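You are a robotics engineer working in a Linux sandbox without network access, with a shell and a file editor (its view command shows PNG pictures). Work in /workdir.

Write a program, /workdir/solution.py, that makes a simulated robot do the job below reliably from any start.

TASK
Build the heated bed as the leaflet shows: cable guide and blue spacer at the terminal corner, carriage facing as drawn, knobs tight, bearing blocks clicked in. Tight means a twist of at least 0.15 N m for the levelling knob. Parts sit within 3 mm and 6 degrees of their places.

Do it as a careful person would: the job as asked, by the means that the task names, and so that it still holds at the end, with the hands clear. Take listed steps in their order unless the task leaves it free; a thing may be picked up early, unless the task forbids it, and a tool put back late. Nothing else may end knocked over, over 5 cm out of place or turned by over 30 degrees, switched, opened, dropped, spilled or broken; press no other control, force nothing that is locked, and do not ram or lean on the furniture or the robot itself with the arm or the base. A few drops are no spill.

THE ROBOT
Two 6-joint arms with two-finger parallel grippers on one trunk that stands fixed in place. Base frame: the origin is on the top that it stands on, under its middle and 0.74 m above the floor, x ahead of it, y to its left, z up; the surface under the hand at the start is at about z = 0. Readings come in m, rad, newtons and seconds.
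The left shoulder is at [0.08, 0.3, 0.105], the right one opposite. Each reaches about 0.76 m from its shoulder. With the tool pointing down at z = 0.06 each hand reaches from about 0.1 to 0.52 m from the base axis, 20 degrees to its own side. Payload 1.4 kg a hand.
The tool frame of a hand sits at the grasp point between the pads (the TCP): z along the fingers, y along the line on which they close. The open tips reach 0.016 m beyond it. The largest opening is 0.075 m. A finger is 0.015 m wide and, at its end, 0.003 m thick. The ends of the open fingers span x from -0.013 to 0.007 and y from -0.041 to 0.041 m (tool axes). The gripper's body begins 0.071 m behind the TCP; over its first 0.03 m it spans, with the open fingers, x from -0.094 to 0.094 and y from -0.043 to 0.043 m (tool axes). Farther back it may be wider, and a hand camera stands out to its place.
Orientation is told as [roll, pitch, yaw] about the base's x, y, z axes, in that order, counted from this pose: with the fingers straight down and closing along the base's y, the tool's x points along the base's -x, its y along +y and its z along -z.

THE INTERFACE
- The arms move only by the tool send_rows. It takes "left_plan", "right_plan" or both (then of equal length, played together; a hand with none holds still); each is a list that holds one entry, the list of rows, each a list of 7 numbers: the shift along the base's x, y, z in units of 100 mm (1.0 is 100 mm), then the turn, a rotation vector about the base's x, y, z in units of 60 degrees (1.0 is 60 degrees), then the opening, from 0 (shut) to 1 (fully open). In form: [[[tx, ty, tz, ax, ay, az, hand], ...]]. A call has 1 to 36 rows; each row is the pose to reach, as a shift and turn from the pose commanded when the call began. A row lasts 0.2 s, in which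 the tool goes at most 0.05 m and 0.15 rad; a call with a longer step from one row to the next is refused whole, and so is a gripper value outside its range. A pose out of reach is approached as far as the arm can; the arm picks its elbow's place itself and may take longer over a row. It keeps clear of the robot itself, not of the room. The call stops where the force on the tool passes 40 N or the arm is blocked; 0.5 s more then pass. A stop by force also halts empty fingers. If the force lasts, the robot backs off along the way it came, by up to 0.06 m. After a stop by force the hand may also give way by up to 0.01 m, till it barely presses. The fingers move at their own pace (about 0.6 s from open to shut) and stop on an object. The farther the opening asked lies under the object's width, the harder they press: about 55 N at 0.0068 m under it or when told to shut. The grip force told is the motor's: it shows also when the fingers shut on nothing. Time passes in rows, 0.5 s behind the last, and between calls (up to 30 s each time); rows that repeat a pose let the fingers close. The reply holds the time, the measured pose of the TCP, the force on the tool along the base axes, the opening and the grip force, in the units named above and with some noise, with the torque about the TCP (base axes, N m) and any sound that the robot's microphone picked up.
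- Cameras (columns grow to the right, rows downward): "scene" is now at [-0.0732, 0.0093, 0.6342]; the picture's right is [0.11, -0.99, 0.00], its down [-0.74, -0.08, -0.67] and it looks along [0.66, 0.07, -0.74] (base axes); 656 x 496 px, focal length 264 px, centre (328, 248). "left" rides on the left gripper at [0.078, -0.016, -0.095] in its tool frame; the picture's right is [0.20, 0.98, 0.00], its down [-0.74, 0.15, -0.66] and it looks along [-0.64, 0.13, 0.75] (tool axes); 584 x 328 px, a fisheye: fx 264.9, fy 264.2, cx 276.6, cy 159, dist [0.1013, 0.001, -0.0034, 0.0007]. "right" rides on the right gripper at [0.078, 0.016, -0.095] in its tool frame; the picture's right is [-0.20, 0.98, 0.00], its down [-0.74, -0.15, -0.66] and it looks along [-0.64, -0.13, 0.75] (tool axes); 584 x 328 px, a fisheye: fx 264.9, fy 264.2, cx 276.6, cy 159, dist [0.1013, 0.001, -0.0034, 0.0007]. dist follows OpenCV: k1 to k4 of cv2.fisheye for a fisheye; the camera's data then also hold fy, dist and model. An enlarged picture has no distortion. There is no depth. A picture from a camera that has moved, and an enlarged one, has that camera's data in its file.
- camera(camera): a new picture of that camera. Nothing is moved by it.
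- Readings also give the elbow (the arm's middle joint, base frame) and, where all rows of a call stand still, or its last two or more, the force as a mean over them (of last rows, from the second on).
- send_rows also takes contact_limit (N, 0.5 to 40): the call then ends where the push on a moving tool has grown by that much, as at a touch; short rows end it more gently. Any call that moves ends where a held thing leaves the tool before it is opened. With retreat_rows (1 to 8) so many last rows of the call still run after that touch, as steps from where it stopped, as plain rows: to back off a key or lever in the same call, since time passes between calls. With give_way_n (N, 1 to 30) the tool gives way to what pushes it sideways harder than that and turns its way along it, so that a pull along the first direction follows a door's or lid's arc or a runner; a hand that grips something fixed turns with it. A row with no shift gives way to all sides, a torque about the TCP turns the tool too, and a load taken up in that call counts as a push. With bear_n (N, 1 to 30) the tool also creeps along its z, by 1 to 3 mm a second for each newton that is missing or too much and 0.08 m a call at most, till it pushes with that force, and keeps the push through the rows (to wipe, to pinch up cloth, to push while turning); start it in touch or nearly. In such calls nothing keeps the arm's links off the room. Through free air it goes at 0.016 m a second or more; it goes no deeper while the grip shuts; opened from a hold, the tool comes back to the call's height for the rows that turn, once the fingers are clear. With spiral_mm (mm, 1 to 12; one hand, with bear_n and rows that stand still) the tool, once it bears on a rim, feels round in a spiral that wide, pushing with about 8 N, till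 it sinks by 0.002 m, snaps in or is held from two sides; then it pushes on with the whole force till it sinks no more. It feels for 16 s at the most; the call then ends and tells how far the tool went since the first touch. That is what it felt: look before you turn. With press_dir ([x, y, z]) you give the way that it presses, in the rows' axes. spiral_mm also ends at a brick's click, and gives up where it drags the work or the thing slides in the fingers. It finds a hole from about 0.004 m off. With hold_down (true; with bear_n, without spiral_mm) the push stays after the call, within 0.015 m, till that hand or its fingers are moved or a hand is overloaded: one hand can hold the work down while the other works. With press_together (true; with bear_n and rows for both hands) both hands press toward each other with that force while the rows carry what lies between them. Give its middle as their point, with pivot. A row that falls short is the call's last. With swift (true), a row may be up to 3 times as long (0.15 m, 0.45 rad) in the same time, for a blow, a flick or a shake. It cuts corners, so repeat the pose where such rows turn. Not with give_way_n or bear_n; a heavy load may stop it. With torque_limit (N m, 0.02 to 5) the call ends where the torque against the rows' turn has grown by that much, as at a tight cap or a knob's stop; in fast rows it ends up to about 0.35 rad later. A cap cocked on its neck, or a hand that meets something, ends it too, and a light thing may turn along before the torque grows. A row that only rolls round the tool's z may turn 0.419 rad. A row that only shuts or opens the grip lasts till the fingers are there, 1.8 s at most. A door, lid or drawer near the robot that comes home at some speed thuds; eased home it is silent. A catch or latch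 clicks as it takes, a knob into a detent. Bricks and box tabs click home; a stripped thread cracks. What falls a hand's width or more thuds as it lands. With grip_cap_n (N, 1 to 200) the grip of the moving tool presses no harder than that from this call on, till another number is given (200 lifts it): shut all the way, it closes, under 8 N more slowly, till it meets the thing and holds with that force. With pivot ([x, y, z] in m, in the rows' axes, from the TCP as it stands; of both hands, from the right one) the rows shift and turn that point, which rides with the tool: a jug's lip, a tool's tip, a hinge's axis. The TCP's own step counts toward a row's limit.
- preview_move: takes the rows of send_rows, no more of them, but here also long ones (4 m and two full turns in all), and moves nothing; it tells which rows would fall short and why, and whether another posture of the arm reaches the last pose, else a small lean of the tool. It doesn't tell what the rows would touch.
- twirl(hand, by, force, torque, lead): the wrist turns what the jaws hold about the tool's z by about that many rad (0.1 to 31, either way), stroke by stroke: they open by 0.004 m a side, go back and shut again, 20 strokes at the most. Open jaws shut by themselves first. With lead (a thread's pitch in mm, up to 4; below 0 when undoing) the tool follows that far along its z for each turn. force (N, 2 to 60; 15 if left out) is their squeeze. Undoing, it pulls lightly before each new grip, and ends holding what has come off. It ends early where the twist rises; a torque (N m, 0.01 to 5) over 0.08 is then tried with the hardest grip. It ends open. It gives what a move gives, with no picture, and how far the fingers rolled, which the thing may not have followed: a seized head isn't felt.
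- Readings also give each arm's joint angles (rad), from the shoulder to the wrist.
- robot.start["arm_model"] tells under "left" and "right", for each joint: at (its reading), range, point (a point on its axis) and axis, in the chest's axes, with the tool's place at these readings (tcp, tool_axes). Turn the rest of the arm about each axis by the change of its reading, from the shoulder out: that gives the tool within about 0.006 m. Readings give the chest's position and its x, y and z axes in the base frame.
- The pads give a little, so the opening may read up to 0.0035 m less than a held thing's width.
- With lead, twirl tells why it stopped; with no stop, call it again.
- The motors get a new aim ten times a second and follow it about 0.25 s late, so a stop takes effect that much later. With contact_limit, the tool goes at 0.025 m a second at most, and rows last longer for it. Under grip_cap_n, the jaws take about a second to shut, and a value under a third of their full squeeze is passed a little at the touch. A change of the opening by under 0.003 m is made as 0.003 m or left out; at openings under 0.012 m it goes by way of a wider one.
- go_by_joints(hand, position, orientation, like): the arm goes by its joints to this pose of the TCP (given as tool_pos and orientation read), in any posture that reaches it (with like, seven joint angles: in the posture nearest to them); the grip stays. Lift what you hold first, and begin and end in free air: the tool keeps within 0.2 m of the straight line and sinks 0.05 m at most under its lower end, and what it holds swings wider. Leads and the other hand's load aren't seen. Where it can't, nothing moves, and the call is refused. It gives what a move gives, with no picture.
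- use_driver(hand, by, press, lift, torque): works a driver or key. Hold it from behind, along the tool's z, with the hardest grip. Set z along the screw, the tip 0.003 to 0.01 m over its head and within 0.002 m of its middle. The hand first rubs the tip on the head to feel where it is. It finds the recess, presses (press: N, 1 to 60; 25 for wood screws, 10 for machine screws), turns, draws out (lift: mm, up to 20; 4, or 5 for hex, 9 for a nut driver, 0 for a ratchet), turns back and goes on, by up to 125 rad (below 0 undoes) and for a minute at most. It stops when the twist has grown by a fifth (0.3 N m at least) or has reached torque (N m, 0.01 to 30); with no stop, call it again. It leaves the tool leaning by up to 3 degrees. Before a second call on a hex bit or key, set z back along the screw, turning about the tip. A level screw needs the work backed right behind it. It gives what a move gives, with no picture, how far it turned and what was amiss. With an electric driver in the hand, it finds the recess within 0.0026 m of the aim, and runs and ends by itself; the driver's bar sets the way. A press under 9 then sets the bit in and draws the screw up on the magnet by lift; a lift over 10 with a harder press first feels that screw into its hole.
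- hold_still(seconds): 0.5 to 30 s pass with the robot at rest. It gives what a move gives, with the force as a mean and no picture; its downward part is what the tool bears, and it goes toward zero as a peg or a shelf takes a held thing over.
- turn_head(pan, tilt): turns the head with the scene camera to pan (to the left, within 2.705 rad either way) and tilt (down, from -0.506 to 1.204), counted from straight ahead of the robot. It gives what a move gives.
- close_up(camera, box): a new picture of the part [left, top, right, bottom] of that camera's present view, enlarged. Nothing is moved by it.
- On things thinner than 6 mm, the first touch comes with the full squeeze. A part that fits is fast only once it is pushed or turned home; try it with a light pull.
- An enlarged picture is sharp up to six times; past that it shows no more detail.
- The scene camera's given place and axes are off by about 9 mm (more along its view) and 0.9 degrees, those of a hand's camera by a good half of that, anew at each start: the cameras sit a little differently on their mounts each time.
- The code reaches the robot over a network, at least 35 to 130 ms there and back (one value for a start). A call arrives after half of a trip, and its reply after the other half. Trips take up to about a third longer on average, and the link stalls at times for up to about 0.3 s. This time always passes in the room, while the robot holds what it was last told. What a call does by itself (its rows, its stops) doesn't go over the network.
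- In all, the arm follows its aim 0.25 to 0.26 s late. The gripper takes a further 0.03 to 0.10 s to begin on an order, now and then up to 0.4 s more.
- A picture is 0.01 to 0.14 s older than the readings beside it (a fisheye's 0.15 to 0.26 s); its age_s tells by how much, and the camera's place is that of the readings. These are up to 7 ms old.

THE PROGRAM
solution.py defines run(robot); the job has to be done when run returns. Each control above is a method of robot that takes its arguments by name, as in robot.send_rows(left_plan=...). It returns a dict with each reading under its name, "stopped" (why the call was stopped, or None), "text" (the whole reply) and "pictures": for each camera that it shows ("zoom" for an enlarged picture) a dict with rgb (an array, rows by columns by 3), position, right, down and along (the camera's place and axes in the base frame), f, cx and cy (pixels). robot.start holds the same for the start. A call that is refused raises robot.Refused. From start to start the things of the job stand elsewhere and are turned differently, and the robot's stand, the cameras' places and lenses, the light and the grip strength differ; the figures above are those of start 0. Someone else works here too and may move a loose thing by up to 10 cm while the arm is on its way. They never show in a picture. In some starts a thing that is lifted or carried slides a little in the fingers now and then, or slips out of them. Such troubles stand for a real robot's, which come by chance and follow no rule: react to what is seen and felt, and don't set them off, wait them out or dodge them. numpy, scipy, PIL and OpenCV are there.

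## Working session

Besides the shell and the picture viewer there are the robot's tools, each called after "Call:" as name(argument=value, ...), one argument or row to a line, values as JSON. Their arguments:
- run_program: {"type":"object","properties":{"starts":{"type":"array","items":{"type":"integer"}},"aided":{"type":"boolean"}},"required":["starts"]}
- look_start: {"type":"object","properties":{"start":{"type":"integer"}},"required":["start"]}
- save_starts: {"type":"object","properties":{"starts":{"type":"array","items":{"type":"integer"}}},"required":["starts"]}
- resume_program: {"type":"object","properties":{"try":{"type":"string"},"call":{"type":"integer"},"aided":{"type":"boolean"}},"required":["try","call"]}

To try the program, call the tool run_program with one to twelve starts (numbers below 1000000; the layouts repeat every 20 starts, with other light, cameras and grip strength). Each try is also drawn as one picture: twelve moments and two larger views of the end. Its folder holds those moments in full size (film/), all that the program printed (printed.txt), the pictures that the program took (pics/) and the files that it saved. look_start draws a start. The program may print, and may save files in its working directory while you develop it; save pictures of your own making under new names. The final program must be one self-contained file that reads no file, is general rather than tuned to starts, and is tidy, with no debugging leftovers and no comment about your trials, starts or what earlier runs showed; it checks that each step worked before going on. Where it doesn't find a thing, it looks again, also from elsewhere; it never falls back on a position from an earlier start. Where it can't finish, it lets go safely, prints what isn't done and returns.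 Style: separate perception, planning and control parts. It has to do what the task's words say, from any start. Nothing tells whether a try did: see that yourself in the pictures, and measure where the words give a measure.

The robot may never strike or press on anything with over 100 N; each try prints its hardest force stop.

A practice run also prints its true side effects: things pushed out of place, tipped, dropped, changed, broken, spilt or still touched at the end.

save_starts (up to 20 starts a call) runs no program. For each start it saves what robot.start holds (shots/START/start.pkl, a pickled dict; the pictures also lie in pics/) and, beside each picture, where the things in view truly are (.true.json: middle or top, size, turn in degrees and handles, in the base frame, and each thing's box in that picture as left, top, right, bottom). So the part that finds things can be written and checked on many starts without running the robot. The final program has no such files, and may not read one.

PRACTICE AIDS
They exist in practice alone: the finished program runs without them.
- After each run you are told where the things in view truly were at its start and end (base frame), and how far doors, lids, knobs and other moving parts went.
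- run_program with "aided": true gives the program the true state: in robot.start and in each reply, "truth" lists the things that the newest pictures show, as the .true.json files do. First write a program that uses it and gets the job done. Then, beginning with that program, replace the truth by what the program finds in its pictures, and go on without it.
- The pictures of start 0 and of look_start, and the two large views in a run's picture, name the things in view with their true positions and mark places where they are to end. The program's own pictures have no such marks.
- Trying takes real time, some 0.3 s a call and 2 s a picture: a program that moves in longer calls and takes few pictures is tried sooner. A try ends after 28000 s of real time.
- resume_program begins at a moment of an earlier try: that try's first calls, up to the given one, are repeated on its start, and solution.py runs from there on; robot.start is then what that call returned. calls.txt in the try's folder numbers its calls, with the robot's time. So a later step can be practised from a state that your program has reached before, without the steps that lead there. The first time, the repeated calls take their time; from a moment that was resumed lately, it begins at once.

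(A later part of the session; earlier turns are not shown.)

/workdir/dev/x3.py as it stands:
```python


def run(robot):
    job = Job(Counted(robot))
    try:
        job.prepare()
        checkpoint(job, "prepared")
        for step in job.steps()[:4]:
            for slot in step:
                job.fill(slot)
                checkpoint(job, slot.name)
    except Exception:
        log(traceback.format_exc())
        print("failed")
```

```bash
cd /workdir && tail -60 runs/013_start0/log.txt && wc -l src/*.py dev/x3.py dev/dbg.py
```

```text
  misfits [0.52 1.69 0.63 1.63] [ 0.11 -0.06 -2.63 -0.97  1.29  2.59] [-3.8  -1.4  -5.32] [-12.42 -19.15 -15.68]
   .38 t48.6 r n9 d[110.38 139.3   -9.92] at[353.86  64.6   88.58] y66.0 F[-3.9 -4.1 -1.7] w75.0/0   
  fit heated bed ['d014'] [343.9 57.2 0.0 | -98.1 0.0] -> [344.1 61.6 1.2 | -98.0 0.2] 0.98 604 [0.23 0.03 0.05]
  misfits [1.02 1.81 0.75 1.71 1.16] [-0.23  0.3  -0.79 -3.25  1.36  2.24] [ -3.72   2.37 -10.19] [-15.59 -19.06 -10.66]
   .40 t51.1 r n8 d[  -7.6  -119.54    1.55] at[348.32 -45.51  72.78] y106.0 F[3.  3.5 0.4] w75.0/0   
  fit heated bed ['d015'] [343.9 57.2 0.0 | -98.1 0.0] -> [346.0 55.5 -1.5 | -98.2 0.5] 0.96 407 [0.08 0.05 0.2 ]
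  misfits [1.34 1.91 1.1  1.68 1.69 1.87] [-0.4  -0.06 -0.45 -3.23  1.21  2.06] [-3.38  2.59 -9.78] [-15.91 -17.57 -11.72]
CHECKPOINT prepared calls 42 time 51.10 real 54
leg cable guide left 90 8.00 [258.1 -95.3 -0.0 | -105.0 0.0]  [440.0 129.4 4.0 | -98.1 0.0] 0.79 0.15
   .43 t57.4 r n23 d[-200.86 -439.62   77.3 ] at[ 137.02 -512.85  154.39] y-69.1 F[ 2.8 -4.   2.5] w75.0/0   
   .44 t63.3 l n26 d[ 143.41 -616.64  -65.03] at[270.52 -99.2   87.13] y-15.5 F[-4.   8.  -3.2] w32.2/0   
   .45 t64.5 l n3 d[  4.67  -0.95 -25.53] at[ 275.17 -103.59   66.65] y-14.9 F[-0.5  0.4  0.5] w32.2/0   
  parts d016 [('kn', '[317.2 -313.2 0.0 | 15.0 0.0]'), ('kn', '[399.8 -120.1 0.0 | 0.0 0.0]'), ('kn', '[459.5 -133.3 0.0 | 15.0 0.0]'), ('ca', '[260.7 -95.0 0.0 | -105.0 0.0]'), ('or', '[220.1 -143.2 0.0 | 0.0 0.0]'), ('or', '[244.7 -229.5 0.0 | 0.0 0.0]'), ('or', '[310.6 -222.6 0.0 | 0.0 0.0]'), ('bl', '[191.0 -185.8 0.0 | 0.0 0.0]')]
  fit cable guide ['d017'] [260.7 -95.0 0.0 | -105.0 0.0] -> [262.4 -95.8 -0.6 | -101.9 1.1] 0.66 114 [0.03 0.08 0.14]
  fit cable guide ['d018'] [261.9 -92.4 0.0 | -125.0 0.0] -> [262.3 -95.8 -0.5 | -101.8 1.1] 0.66 114 [0.03 0.08 0.14]
  fit cable guide ['d019'] [260.4 -98.0 0.0 | -85.0 0.0] -> [262.4 -95.8 -0.6 | -102.0 1.1] 0.66 114 [0.03 0.08 0.14]
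  fit cable guide ['d020'] [277.1 -99.4 0.0 | 75.0 0.0] -> [276.5 -99.1 6.7 | 84.2 0.3] 0.25 39 [0.03 0.16 0.27]
   .48 t66.7 l n2 d[  4.29   3.79 -27.52] at[ 280.2  -100.91   38.56] y-12.4 F[ 0.5 -0.6  1.6] w32.2/0   
   .49 t67.4 l n1 d[-0.29  0.79 -8.01] at[279.81 -99.39  30.18] y-12.0 F[0.3 0.7 0.8] w32.2/0   
   .50 t68.2 l n1 d[-0.04 -0.19 -8.  ] at[ 280.42 -100.01   23.18] y-12.0 F[-2.4  3.7  1.5] w32.2/0   
   .51 t69.0 l n1 d[-0.42  0.3  -1.13] at[279.84 -98.97  20.8 ] y-12.0 F[ 0.4 -1.2  1.4] w32.2/0   
  fit cable guide ['d021'] [262.4 -95.8 -0.6 | -102.0 0.0] -> [259.6 -95.0 1.9 | -101.6 0.7] 0.58 125 [0.02 0.07 0.1 ]
   .53 t70.9 l n1 d[0. 0. 0.] at[280.54 -99.03  17.79] y-12.0 F[-2.3  4.3 -0.3] w17.5/16 {'grip_cap_n': 20}  
   .54 t71.8 l n2 d[ 0.06  0.29 23.03] at[280.91 -97.74  31.82] y-11.8 F[-0.4  0.7 -1.2] w17.5/16   
   .55 t74.1 l n8 d[180.68 228.24  42.1 ] at[464.06 127.31  72.19] y-7.7 F[ 0.7 -0.5 -4.1] w17.5/16   
   .56 t75.0 l n2 d[ -2.72  -1.13 -10.5 ] at[459.6  126.01  65.81] y-8.7 F[ 5.4 -2.5  0.5] w17.5/16   
  fit cable guide ['d022'] [438.5 129.4 50.3 | -98.3 0.2] -> [438.5 129.8 51.0 | -99.0 0.9] 0.79 103 [0.02 0.09 0.13]
  in tool [23.4 -0.1 12.7 | -90.4 172.5] -> [23.4 0.2 11.9 | -89.5 172.0]
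  fit heated bed ['d023'] [343.9 57.2 0.0 | -98.1 0.0] -> [344.6 56.3 1.4 | -98.1 0.4] 0.99 286 [0.11 0.11 0.46]
  fit heated bed ['d024', 'd025'] [344.6 56.3 1.4 | -98.1 0.4] -> [344.6 56.4 1.5 | -98.1 0.3] 0.96 475 [0.06 0.06 0.25]
   .60 t76.2 l n1 d[ 1.42 -0.46 -2.98] at[459.78 124.54  62.5 ] y-8.6 F[ 8.3 -2.7  2.5] w17.5/16   
   .61 t77.0 l n1 d[ 1.44  0.75 -3.  ] at[461.57 125.65  60.17] y-8.3 F[ 6.1 -2.3  1.2] w17.5/16   
   .62 t77.8 l n1 d[ 0.26  0.01 -3.02] at[462.07 126.04  59.68] y-8.2 F[-0.8  1.4 -0.1] w17.5/17   
   .63 t78.5 l n1 d[-0.06 -0.25 -3.02] at[462.66 125.55  58.96] y-7.7 F[ 6.4 -2.3  2.2] w17.5/16   
   .64 t79.4 l n1 d[-0.45  0.07 -3.02] at[462.37 125.97  57.07] y-7.6 F[ 2.  -0.1  0.7] w17.5/16   
   .65 t80.2 l n1 d[-0.26 -0.2  -2.04] at[461.57 125.98  55.68] y-7.6 F[ 2.7 -0.2  0.6] w17.5/16   
   .66 t81.0 l n1 d[ 0.26 -0.19 -0.31] at[461.47 125.69  55.47] y-7.7 F[-2.3  0.7 -0.3] w17.5/17   
   .67 t81.7 l n1 d[ 0.33  0.01 -0.31] at[461.47 125.59  55.57] y-7.7 F[-1.7  1.6  0.9] w17.5/16   
   .68 t82.5 l n1 d[ 0.33  0.07 -0.31] at[462.77 125.68  55.59] y-7.6 F[-5.3  0.8 -1.5] w17.5/17   
   .69 t83.3 l n1 d[-0.51  0.01 -0.3 ] at[462.87 125.57  55.69] y-7.6 F[-3.3  0.7  0.1] w17.5/16   
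   .70 t84.0 l n1 d[-0.58  0.07 -0.3 ] at[462.77 125.37  55.79] y-7.7 F[0.3 0.2 1.2] w17.5/17   
   .71 t84.8 l n1 d[-0.51  0.21 -0.3 ] at[462.68 125.38  55.68] y-7.9 F[-0.5 -0.2  0.4] w17.5/16   
   .72 t85.6 l n1 d[-0.45  0.2  -0.3 ] at[462.68 125.38  55.58] y-7.9 F[-0.5  1.   0.2] w17.5/16   
   .73 t86.4 l n1 d[-0.45  0.2  -0.3 ] at[461.78 126.29  54.5 ] y-7.8 F[-1.2  0.3 -0.5] w17.5/16   
  centred False [  0.24  -0.59 -33.5 ]
   .74 t87.2 l n1 d[ 0.14 -0.4  -1.49] at[461.47 125.6   54.5 ] y-7.9 F[ 1.2 -0.9  1.8] w17.5/17   
Traceback (most recent call last):
  File "solution.py", line 1812, in run
    job.fill(slot)
    ~~~~~~~~^^^^^^
  File "solution.py", line 1716, in fill
    return self.mount(hand, slot)
           ~~~~~~~~~~^^^^^^^^^^^^
  File "solution.py", line 1706, in mount
    goal, slack = self.engage(hand, slot)
                  ~~~~~~~~~~~^^^^^^^^^^^^
  File "solution.py", line 1691, in engage
    raise Trouble(f"the {slot.name} does not go on")
<run_path>.Trouble: the cable guide does not go on

  230 src/00_head.py
  210 src/10_models.py
  164 src/20_fit.py
  138 src/30_find.py
   77 src/35_bench.py
  110 src/40_arm.py
  252 src/50_plan.py
  197 src/60_hand.py
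  343 src/70_job.py
   14 dev/x3.py
   81 dev/dbg.py
 1816 total
```

```bash
cd /workdir && cat src/60_hand.py
```

```text
# ----------------------------------------------------------------------------
# Control
# ----------------------------------------------------------------------------

FULL_OPENING = 75 * MM
ROW_SHIFT, ROW_TURN, MOST_ROWS = 40 * MM, 0.135, 36
GAIN = 0.65
WIDE_VIEW = [70, 0, 490, 260]


def read_pose(reading, side):
    rotation = Rotation.from_euler("xyz", reading[side + "_orientation"]).as_matrix()
    return pose(reading[side + "_tool_pos"], rotation=rotation @ FINGERS_DOWN)


class Hand:
    """One arm with its gripper and camera, commanded in calibrated coordinates."""

    def __init__(self, robot, side):
        self.robot, self.side = robot, side
        self.lens = {key: value for key, value in robot.start["pictures"][side].items() if key != "rgb"}
        mount = invert(read_pose(robot.start, side)) @ camera_pose(self.lens)
        self.arm = Arm(robot.start["arm_model"][side], np.array(robot.start["chest position"]), mount)
        self.gains = white_balance(robot.start["pictures"][side]["rgb"][:120, 150:420])
        self.opening, self.load, self.parked = FULL_OPENING, None, False
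        self.sunk = 0.0
        self.note(robot.start)

    def note(self, reply):
        """Takes in the readings of a reply."""
        self.reply = reply
        self.width = reply[self.side + "_gripper_width"]
        self.force = np.array(reply[self.side + "_contact_force"])
        self.joints = np.array(reply[self.side + "_joint angles"])[JOINTS]
        self.sharpen(read_pose(reply, self.side))
        return reply

    def sharpen(self, read_tool):
        """Refines the rounded joint readings by the tool's read pose."""
        tool = self.tool @ invert(self.arm.read_tool(self.joints)) @ read_tool
        self.joints = self.arm.solve(tool, self.joints)[0][0]

    @property
    def tool(self):
        return self.arm.true_tool(self.joints)

    @property
    def camera(self):
        return self.tool @ self.arm.mount

    def own_solids(self):
        """The fingers in the camera's frame."""
        return placed(fingers(self.width), invert(self.arm.mount))

    def picture(self, points=None):
        """The wide view, or a close-up of points on the bench, taken while the arm is at rest."""
        view = WIDE_VIEW if points is None else fisheye_box(self.lens, apply(invert(self.camera), points))
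        for _ in range(3):
            before = self.tool
            picture = Picture(self.robot.close_up(camera=self.side, box=view)["pictures"]["zoom"], self.gains)
            self.sharpen(picture.read_pose @ invert(self.arm.read_mount))
            if np.linalg.norm(difference(self.tool, before)[:3]) < 0.4 * MM:
                break
        return picture

    def row(self, change):
        return [float(value) for value in (*change[:3] / 0.1, *change[3:] / (60 * DEG), self.opening / FULL_OPENING)]

    def send(self, changes, **options):
        """Sends rows, each a shift and turn of the read pose from where it is commanded now."""
        rows = [self.row(change) for change in changes]
        reply = self.note(self.robot.send_rows(**{self.side + "_plan": [rows]}, **options))
        self.sunk -= changes[-1][2]
        trace(self, changes, options)  #dbg
        return reply["stopped"]

    def slack(self):
        """How far the command lies below the tool, up to a constant: it grows as the tool bears on something."""
        return self.sunk + self.arm.read_tool(self.joints)[2, 3]

    def permits(self, postures):
        """Whether the robot would let the arm go through these postures."""
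        ahead = np.r_[postures[0][0], self.arm.home[1:5], postures[0][5]]
        start = self.arm.read_tool(self.joints)
        poses = self.arm.read_tool(np.vstack([np.linspace(self.joints, ahead, 4)[1:], postures]))
        rows = [self.row(difference(p, start)) for p in poses]
        try:
            text = self.robot.preview_move(**{self.side + "_plan": [rows]})["text"]
        except self.robot.Refused:
            return False
        short = re.search(r"fall short: row ([\d, ]+)", text)
        log("      preview", pstr(poses[-2]), text[:150])  #dbg
        return not short or max(map(int, re.findall(r"\d+", short[1]))) <= 3

    def follow(self, path, hold=0, pace=1.0, **options):
        """Moves along rows of joint angles; returns why it was stopped, if it was."""
        joints, poses = self.joints, [self.arm.read_tool(self.joints)]
        for target in path:
            shares = np.linspace(0, 1, 9)[:, None]
            probe = self.arm.read_tool(joints + shares * (target - joints))
            steps = np.array([difference(b, a) for a, b in zip(probe, probe[1:])])
            longest = np.maximum(np.linalg.norm(steps[:, :3], axis=1) / ROW_SHIFT,
                                 np.linalg.norm(steps[:, 3:], axis=1) / ROW_TURN).max()
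            count = max(1, int(np.ceil(8 * longest / pace)))
            poses += list(self.arm.read_tool(joints + np.arange(1, count + 1)[:, None] / count * (target - joints)))
            joints = target
        poses += poses[-1:] * hold
        for first in range(0, len(poses) - 1, MOST_ROWS):
            stopped = self.send([difference(p, poses[first]) for p in poses[first + 1:first + 1 + MOST_ROWS]],
                                **options)
            if stopped:
                return stopped
        return None

    def move(self, path, **options):
        """Moves along rows of joint angles, where nothing should be met."""
        stopped = self.follow(path, **options)
        if stopped:
            raise Trouble(f"the {self.side} hand was stopped: {stopped}")

    def shift(self, change, **options):
        """Moves the command by a shift and turn of the true tool."""
        count = 1 + int(np.linalg.norm(change[:3]) / (20 * MM))
        tools = [advanced(self.tool, change * share) for share in np.arange(1, count + 1) / count]
        self.move(self.arm.solve(tools, self.joints)[0], **options)

    def go(self, goal, **options):
        """Moves straight to a pose near by."""
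        self.shift(difference(goal, self.tool), **options)

    def rise(self, height):
        """Lifts the tool straight up by at least most of the height."""
        goal = raised(self.tool, height)
        for _ in range(3):
            miss = difference(goal, self.tool)
            if miss[2] < 4 * MM:
                break
            self.shift(miss + np.r_[0, 0, 5 * MM, 0, 0, 0])

    def centre(self, goal, tolerance, calls, sink=0.0, point=np.zeros(3)):
        """Works off the joints' friction till a point of the tool is over its goal; returns whether it is.

        The height is left alone, or lowered by sink a call, since a turn upward would cost the friction twice.
        """
        for call in range(calls + 1):
            miss = difference(goal, self.tool)
            aside = np.linalg.norm((apply(goal, point) - apply(self.tool, point))[..., :2], axis=-1).max()
            if aside < tolerance or call == calls:
                return aside < tolerance
            self.shift(np.r_[GAIN * miss[:2], max(min(miss[2], 0), -sink), GAIN * miss[3:]])

    def lower(self, goal, step, free_slack, give):
        """Sinks in steps to the goal, keeping over it; returns False if the tool bears on something before.

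        free_slack is the slack of the tool sinking freely; give is how much more counts as bearing.
        """
        while self.slack() - free_slack < give:
            miss = difference(goal, self.tool)
            if miss[2] > -0.7 * MM:
                return True
            self.shift(np.r_[GAIN * miss[:2], max(-step, min(miss[2], -MM)), GAIN * miss[3:]])
        return False

    def grip(self, opening, **options):
        """Sets the fingers' opening and waits for them."""
        self.opening = float(np.clip(opening, 0, FULL_OPENING))
        self.send([np.zeros(6)], **options)


class Head:
    """The scene camera; its error on the mount is taken from a sight of the bed."""

    def __init__(self, robot):
        self.robot, self.error, self.gains = robot, np.eye(4), None

    def turn(self, pan, tilt):
        self.robot.turn_head(pan=float(pan), tilt=float(tilt))

    def wide(self):
        data = self.robot.camera(camera="scene")["pictures"]["scene"]
        if self.gains is None:
            plain = Picture(data, np.ones(3))
            cells = apply(invert(plain.read_pose), bench_grid())
            self.gains = white_balance(plain.colours(plain.pixels(cells))[plain.shows(cells)])
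        return Picture(data, self.gains)

    def zoom(self, wide, middle, times):
        """A close-up around a pixel of the wide picture."""
        half = wide.size / times / 2
        middle = np.clip(middle, half, wide.size - half)
        view = [int(value) for value in np.r_[middle - half, middle + half]]
        return Picture(self.robot.close_up(camera="scene", box=view)["pictures"]["zoom"], self.gains)

    def camera(self, picture):
        return picture.read_pose @ self.error
```

```bash
cd /workdir && cat src/70_job.py
```

```text
# ----------------------------------------------------------------------------
# Job
# ----------------------------------------------------------------------------

Load = namedtuple("Load", "part in_tool width leg")
PART_COUNTS = {GUIDE: 1, SHORT_SPACER: 1, TALL_SPACER: 3, CARRIAGE: 1, KNOB: 4, BLOCK: 3}
# Views of the bed for calibrating: swing and reach beside the bed's middle, height, yaw and tilt of the tool.
CALIBRATION_VIEWS = ((0, -0.04, 0.13, 0, 15), (0.2, -0.08, 0.08, -60, 5), (0.05, -0.05, 0.075, -95, 0),
                     (0, -0.15, 0.09, -20, -8), (0, 0.02, 0.08, 15, 28), (-0.2, -0.08, 0.08, 65, 5),
                     (0.1, -0.1, 0.1, 30, 10), (-0.1, -0.02, 0.09, -30, 20))


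def leeway(shift, height, lean, turn):
    """Standard deviations of a guessed pose, given in mm and degrees."""
    return np.array([shift * MM, shift * MM, height * MM, lean * DEG, lean * DEG, turn * DEG])


def around(point, radius):
    return point + radius * np.vstack([np.eye(3), -np.eye(3)])


class Workplace:
    """The robot at its bench: looks at things and moves the hands through free air."""

    def __init__(self, robot):
        self.robot, self.head, self.bench = robot, Head(robot), Bench()
        self.hands = [Hand(robot, "right"), Hand(robot, "left")]
        self.planner = Planner(self.bench, [hand.arm for hand in self.hands], self.permits)

    def hand_of(self, arm):
        return next(hand for hand in self.hands if hand.arm is arm)

    def permits(self, arm, postures):
        hand = self.hand_of(arm)
        self.clear_way(hand)
        return hand.permits(postures)

    # Moving

    def body(self, hand):
        if hand.load:
            return loaded_body(hand.width, hand.load.part.shape, hand.load.in_tool)
        return hand_body(round(max(hand.opening, hand.width), 3))

    def clear_way(self, hand):
        for other in self.hands:
            if other is not hand and not other.parked:
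                self.park(other)

    def travel(self, hand, joints, **options):
        """Takes the hand to a posture on a way that clears what is known to be on the bench."""
        path = [joints]
        if self.bench.bed is not None:
            path = self.planner.route(hand.arm, hand.joints, joints, self.body(hand), hand.load and hand.load.part)
        hand.parked = False
        hand.move(path, **options)

    def posture(self, hand, swing, reach, height, yaw=0.0, tilt=10 * DEG):
        """The joint angles for a tool pose given about the arm's own axis, drawn in till it is in reach."""
        radii = np.arange(reach, 0.17, -0.01)
        joints, room = hand.arm.solve([tool_pose(hand.arm.foot + [r * np.cos(swing), r * np.sin(swing), height],
                                                 swing + yaw, tilt) for r in radii])
        return joints[np.argmax(room > JOINT_MARGIN)]

    def park(self, hand):
        self.travel(hand, self.posture(hand, np.sign(hand.arm.foot[1]) * 70 * DEG, 0.22, 0.15))
        hand.parked = True

    def hover(self, hand, tool, height):
        """Comes down to a pose over the tool's, as high as asked or as the arm can."""
        self.clear_way(hand)
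        heights = np.arange(height + 15 * MM, 0, -5 * MM)
        joints, room = hand.arm.solve([raised(tool, h) for h in heights])
        top = np.argmax(room > 0.04)
        self.travel(hand, joints[top])
        hand.go(raised(tool, min(height, heights[top] - 8 * MM)), hold=1)

    # Seeing

    def fit(self, hand, shape, guess, pictures, leeway, reaches, blockers=()):
        """A shape's pose on the bench, fitted to pictures of the hand's camera."""
        to_camera = invert(hand.camera)
        blockers = hand.own_solids() + placed(blockers, to_camera)
        fit = fit_pose(pictures, to_camera @ guess, shape.outline, blockers, leeway, reaches)
        log("  fit", shape.name, [shot(shape.name, p, (fit.pose, shape.outline, blockers)) for p in pictures], pstr(guess), "->", pstr(hand.camera @ fit.pose), fit.support, fit.count, np.sqrt(np.diag(fit.spread))[:3] / MM)  #dbg
        return fit._replace(pose=hand.camera @ fit.pose)

    def load_solids(self, hand):
        return placed(hand.load.part.shape.solids, hand.tool @ hand.load.in_tool) if hand.load else []

    def see_flat(self, hand, shape, guess, wide, blockers):
        """Fits the bed or the carriage near where it is thought to be, or else searches the picture for it."""
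        fit = self.fit(hand, shape, guess, [wide], leeway(8, 3, 1, 3), (24, 14, 8, 5, 3, 3), blockers)
        if fit.support > 0.7 and fit.count > 40:
            return fit
        fit = find_flat(shape, wide, hand.camera, hand.own_solids() + placed(blockers, invert(hand.camera)),
                        leeway(8, 3, 1, 4))
        if not fit:
            raise Trouble(f"the {shape.name} is not where it was")
        return fit._replace(pose=hand.camera @ fit.pose)

    def see_bed(self, hand, wide, close=None):
        """The bed's pose as this hand sees it now."""
        load = self.load_solids(hand)
        fit = self.see_flat(hand, BED, self.bench.bed, wide, load + self.bench.mounted_solids(self.bench.bed))
        if close:
            fit = self.fit(hand, BED, fit.pose, [wide, close], leeway(2, 2, 0.5, 1), (5, 3, 2),
                           load + self.bench.mounted_solids(fit.pose))
        self.bench.bed = levelled(fit.pose)
        return fit.pose

    def see_parts(self, hand, wide):
        blockers = hand.own_solids() + placed(self.load_solids(hand), invert(hand.camera))
        shown = self.bench.update(wide, hand.camera, blockers)
        log("  parts", shot("parts", wide), [(p.shape.name[:2], pstr(p.pose)) for p in shown])  #dbg
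        return shown

    def find_bed(self):
        """Finds the bed with the scene camera and sets that camera right by it."""
        for pan, tilt in ((0, 1.0), (0.5, 0.9), (-0.5, 0.9), (0, 0.8)):
            self.head.turn(pan, tilt)
            wide = self.head.wide()
            rough = find_flat(BED, wide, wide.read_pose, [], leeway(10, 15, 1.2, 4))
            if rough:
                close = self.head.zoom(wide, wide.pixels(rough.pose[:3, 3]), 0.75 * 1.3 * wide.size[1] / wide.f / 0.37)
                fit = fit_pose([close], rough.pose, BED.outline, [], leeway(5, 10, 1, 1), (8, 5, 3, 2))
                self.bench.bed = levelled(wide.read_pose @ fit.pose)
                self.head.error = invert(wide.read_pose) @ self.bench.bed @ invert(fit.pose)
                log("bed", shot("scene", close, (fit.pose, BED.outline, [])), pstr(wide.read_pose @ fit.pose), fit.support)  #dbg
                return wide
        raise Trouble("the heated bed is not to be seen")

    def survey(self, wide):
        """Notes the leaflet and the loose parts that the scene camera shows."""
        camera = self.head.camera(wide)
        bed = placed(BED.rough[:1], invert(camera) @ self.bench.bed)
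        surfaces = surface_map(wide, camera, bed)
        if self.bench.leaflet is None:
            self.bench.leaflet = find_leaflet(surfaces)
        if self.missing(CARRIAGE):
            place, share = match_plan(surfaces, carriage_plan, 0.19, np.arange(0, 90, 5) * DEG)
            if share > 0.45:
                self.bench.loose.append(Part(CARRIAGE, place))
        coloured = np.max([shape.colour(wide.rgb) for shape in SMALL_SHAPES], axis=0) > 0.3
        pixels = np.array([pixel for pixel in np.argwhere(coloured & (wide.cover(bed) == 0))[:, ::-1]
                           if not self.bench.out_of_bounds(wide.ground_point(camera, pixel, 0.01))]).reshape(-1, 2)
        for _ in range(8):
            if len(pixels) < 4:
                break
            first = pixels[np.argmin(pixels.sum(1))]
            group = pixels[(abs(pixels - first) < wide.size / 4.5).all(1)]
            middle = (group.min(0) + group.max(0)) / 2
            close = self.head.zoom(wide, middle, 2.8)
            shown = self.bench.update(close, camera, [])
            log("  tile", shot("tile", close), [(p.shape.name[:2], pstr(p.pose)) for p in shown])  #dbg
            pixels = pixels[(abs(pixels - middle) > wide.size / 6.5).any(1)]

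    def missing(self, shape):
        mounted = sum(slot.shape is shape for slot in self.bench.mounted)
        return max(0, PART_COUNTS[shape] - mounted - len(self.bench.parts(shape)))

    def calibrate(self, hand):
        """Learns how the arm and its camera differ from their readings, from views of the bed."""
        self.clear_way(hand)
        bed, views = self.bench.bed, []
        away = bed[:3, 3] - hand.arm.foot
        swing, reach = np.arctan2(away[1], away[0]), min(np.linalg.norm(away), 0.46)
        for aside, farther, height, yaw, tilt in CALIBRATION_VIEWS:
            self.travel(hand, self.posture(hand, swing + aside, reach + farther, height, yaw * DEG, tilt * DEG), hold=2)
            wide = hand.picture()
            fit = self.fit(hand, BED, bed, [wide], leeway(20, 20, 3.5, 3.5), (50, 35, 20, 10, 6, 4, 3, 2))
            if fit.support > 0.75 and fit.count > 100:
                views.append((hand.joints, bed @ invert(fit.pose) @ hand.camera))
                misfits = hand.arm.calibrate(views)
                log("  misfits", misfits, hand.arm.errors[:6] / DEG, hand.arm.errors[6:9] / MM, hand.arm.errors[12:15] / MM)  #dbg
                if (misfits < 4).sum() >= 6:
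                    return
        if len(views) < 4:
            raise Trouble(f"the {hand.side} hand's camera does not make out the bed")


class Job(Workplace):
    """The steps of the leaflet."""

    def prepare(self):
        for hand in self.hands:
            self.park(hand)
        self.survey(self.find_bed())
        log("leaflet", self.bench.leaflet is not None and pstr(self.bench.leaflet), {s.name: self.missing(s) for s in PART_COUNTS})  #dbg
        for hand in reversed(self.hands):
            self.calibrate(hand)

    def examine(self, hand, part, slot):
        """Measures a part that lies before the hand's camera."""
        shape, wide = part.shape, hand.picture()
        if shape is CARRIAGE:
            fit = find_flat(shape, wide, hand.camera, hand.own_solids(), leeway(8, 3, 1, 4))
            if not fit:
                self.bench.loose.remove(part)
                raise Trouble("the carriage is not where it was")
            part.pose = hand.camera @ fit.pose
            guesses, pictures = [part.pose], [wide, hand.picture(around(part.pose[:3, 3], 0.05))]
        else:
            if part not in self.see_parts(hand, wide):
                if part in self.bench.loose:
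                    self.bench.loose.remove(part)
                raise Trouble(f"the {shape.name} is not where it was")
            centre = apply(part.pose, shape.centre)
            pictures = [hand.picture(around(centre, shape.radius + 6 * MM))]
            turns = {BLOCK: range(0, 180, 30), GUIDE: (0, -20, 20, 180), KNOB: (0, 10, 20)}.get(shape, [0])
            guesses = [part.pose @ pose(shape.centre) @ pose(yaw=turn * DEG) @ pose(-shape.centre) for turn in turns]
        turn = 12 if shape.period else 0.01
        fits = [self.fit(hand, shape, guess, pictures, leeway(4, 2, 0.3, turn), (30, 20, 12, 7, 4, 3) if shape is not CARRIAGE else (5, 3, 3))
                for guess in guesses]
        fit = max(fits, key=lambda fit: fit.support)
        if fit.support < 0.65:
            raise Trouble(f"the {shape.name} can't be made out")
        part.pose = fit.pose

    def take(self, slot):
        """Picks up a part for the slot; returns the hand that holds it."""
        shape = slot.shape
        leg = self.planner.leg(self.bench.parts(shape), slot)
        for _ in range(3):
            hand, part = self.hand_of(leg.take.hold.arm), leg.part
            log("leg", slot.name, hand.side, leg.take.hold.yaw, leg.take.hold.tilt / DEG, pstr(part.pose), "relay" if not leg.slot else "", pstr(leg.leave.place), leg.take.merit, leg.leave.merit)  #dbg
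            hand.opening = grip_width(shape, leg.take.hold) + TAKING_GAP
            self.hover(hand, leg.take.tool, LOOK_HEIGHT)
            self.examine(hand, part, slot)
            height, part.pose = part.pose[2, 3], levelled(part.pose)
            leg = self.planner.leg([part], slot, hand.tool)
            change = difference(leg.take.tool, hand.tool)
            if leg.take.hold.arm is hand.arm and np.linalg.norm(change[:2]) < 0.02 and np.linalg.norm(change[3:]) < 0.3:
                break
        else:
            raise Trouble(f"no settled way to take the {shape.name}")
        width, turn = grip_width(shape, leg.take.hold), 3 if shape.period else 0.01
        part.pose, goal = raised(part.pose, height), raised(leg.take.tool, height)
        hand.opening = width + TAKING_GAP
        hand.go(raised(goal, shape.height - GRIPS[shape].point[2] * MM + 6 * MM))
        slack = hand.slack()
        hand.centre(goal, 1.5 * MM, 3, MM, FINGER_TIP * UP)
        if not hand.lower(raised(goal, 1.0 * MM), 8 * MM, slack, 7 * MM):
            raise Trouble(f"the fingers met something on their way to the {shape.name}")
        hand.centre(goal, 0.9 * MM, 3, 0.5 * MM, FINGER_TIP * UP)
        close = hand.picture(around(apply(part.pose, shape.centre), min(shape.radius + 5 * MM, 0.05)))
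        fit = self.fit(hand, shape, part.pose, [close], leeway(2, 1.5, 0.3, turn), (20, 10, 5, 3))
        if fit.support < 0.55 or ground_gap(fit.pose, part.pose) > 4 * MM:
            raise Trouble(f"the {shape.name} has moved")
        hand.grip(0, grip_cap_n=GRIPS[shape].squeeze)
        if not min(GRIPS[shape].widths.values()) * MM - 5 * MM < hand.width < width + 2 * MM:
            hand.grip(width + TAKING_GAP)
            raise Trouble(f"the fingers did not close on the {shape.name}")
        in_tool = invert(hand.tool) @ fit.pose
        in_tool[1, 3] -= apply(in_tool, np.array(GRIPS[shape].point) * MM)[1]
        hand.load = Load(part, in_tool, hand.width, leg)
        self.bench.loose.remove(part)
        hand.rise(18 * MM)
        return hand

    def see_load(self, hand, pictures):
        """Measures how the part lies in the fingers."""
        shape = hand.load.part.shape
        fit = self.fit(hand, shape, hand.tool @ hand.load.in_tool, pictures,
                       leeway(1, 0.7, 0.7, 4 if shape.period else 0.01), (12, 6, 4, 3))
        if fit.support < 0.4:
            raise Trouble(f"the {shape.name} is not seen in the fingers")
        log("  in tool", pstr(hand.load.in_tool), "->", pstr(invert(hand.tool) @ fit.pose))  #dbg
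        hand.load = hand.load._replace(in_tool=invert(hand.tool) @ fit.pose)

    def let_go(self, hand, height):
        hand.grip(grip_width(hand.load.part.shape, hand.load.leg.take.hold) + LEAVING_GAP)
        hand.load = None
        hand.rise(height)

    def put_down(self, hand):
        part, place = hand.load.part, hand.load.leg.leave.place
        self.hover(hand, place @ invert(hand.load.in_tool), 12 * MM)
        slack = hand.slack()
        self.see_load(hand, [hand.picture(around(apply(hand.tool @ hand.load.in_tool, part.shape.centre), min(part.shape.radius + 5 * MM, 0.05)))])
        goal = place @ invert(hand.load.in_tool)
        hand.lower(raised(goal, -4 * MM), 3 * MM, slack, 3.5 * MM)
        part.pose = levelled(hand.tool @ hand.load.in_tool)
        self.bench.loose.append(part)
        self.let_go(hand, part.shape.height + 5 * MM)

    def line_up(self, hand, slot):
        """Holds the part over its place and measures both; returns the tool's pose for the part seated."""
        shape, twin = slot.shape, invert(self.bench.bed) @ hand.load.leg.leave.place
        self.hover(hand, self.bench.bed @ twin @ invert(hand.load.in_tool), slot.entry + ENTRY_GAP)
        held = apply(hand.tool @ hand.load.in_tool, shape.hull.corners)
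        seat = apply(self.bench.bed, slot.seat[:3, 3])
        wide = hand.picture()
        if shape is CARRIAGE:
            close = hand.picture(around(seat + 0.02 * UP, 0.06))
            self.see_load(hand, [wide, close])
        else:
            close = hand.picture(np.vstack([held, around(seat, 0.025)]))
            self.see_load(hand, [close])
        return self.see_bed(hand, wide, close) @ twin @ invert(hand.load.in_tool)

    def engage(self, hand, slot):
        """Lowers the part till it has entered its place; returns its seated tool pose and the free slack."""
        goal = self.line_up(hand, slot)
        slack = hand.slack()
        points = apply(hand.load.in_tool, STUDS if slot.shape is CARRIAGE else np.zeros(3))
        hand.lower(raised(goal, slot.entry + 4 * MM), 3 * MM, slack, 8 * MM)
        ok = hand.centre(raised(goal, slot.entry + 2 * MM), 0.4 * MM, 8, 0.3 * MM, points)
        log("  centred", ok, (apply(goal, points) - apply(hand.tool, points)) / MM)  #dbg
        if not hand.lower(raised(goal, slot.entry - 4 * MM), 1.5 * MM, slack, 9 * MM):
            raise Trouble(f"the {slot.name} does not go on")
        return goal, slack

    def check_seat(self, hand, slot):
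        """Looks whether the part sits in its place."""
        wide = hand.picture()
        seat = self.bench.bed @ slot.seat
        close = hand.picture(around(apply(seat, slot.shape.centre), min(slot.shape.radius + 15 * MM, 0.06)))
        self.bench.mounted.append(slot)
        bed = self.see_bed(hand, wide, close)
        fit = self.fit(hand, slot.shape, bed @ slot.seat, [close], leeway(1, 2, 1, 5 if slot.shape.period else 0.01), (10, 6, 4, 3),
                       placed(BED.studs, bed))
        log("  seat", slot.name, motion_vector(invert(bed @ slot.seat) @ fit.pose) / np.repeat([MM, DEG], 3))  #dbg

    def mount(self, hand, slot):
        goal, slack = self.engage(hand, slot)
        hand.lower(raised(goal, -1.5 * MM), 6 * MM, slack, 5 * MM)
        log("  down", difference(goal, hand.tool) / np.repeat([MM, DEG], 3))  #dbg
        self.let_go(hand, slot.entry + 10 * MM)
        self.check_seat(hand, slot)

    def fill(self, slot):
        for _ in range(4):
            hand = self.take(slot)
            if hand.load.leg.slot:
                return self.mount(hand, slot)
            self.put_down(hand)

    def steps(self):
        return [sorted(step, key=lambda slot: -ground_gap(self.bench.bed @ slot.seat, pose(self.hands[0].arm.foot)))
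                for step in make_slots()]
```

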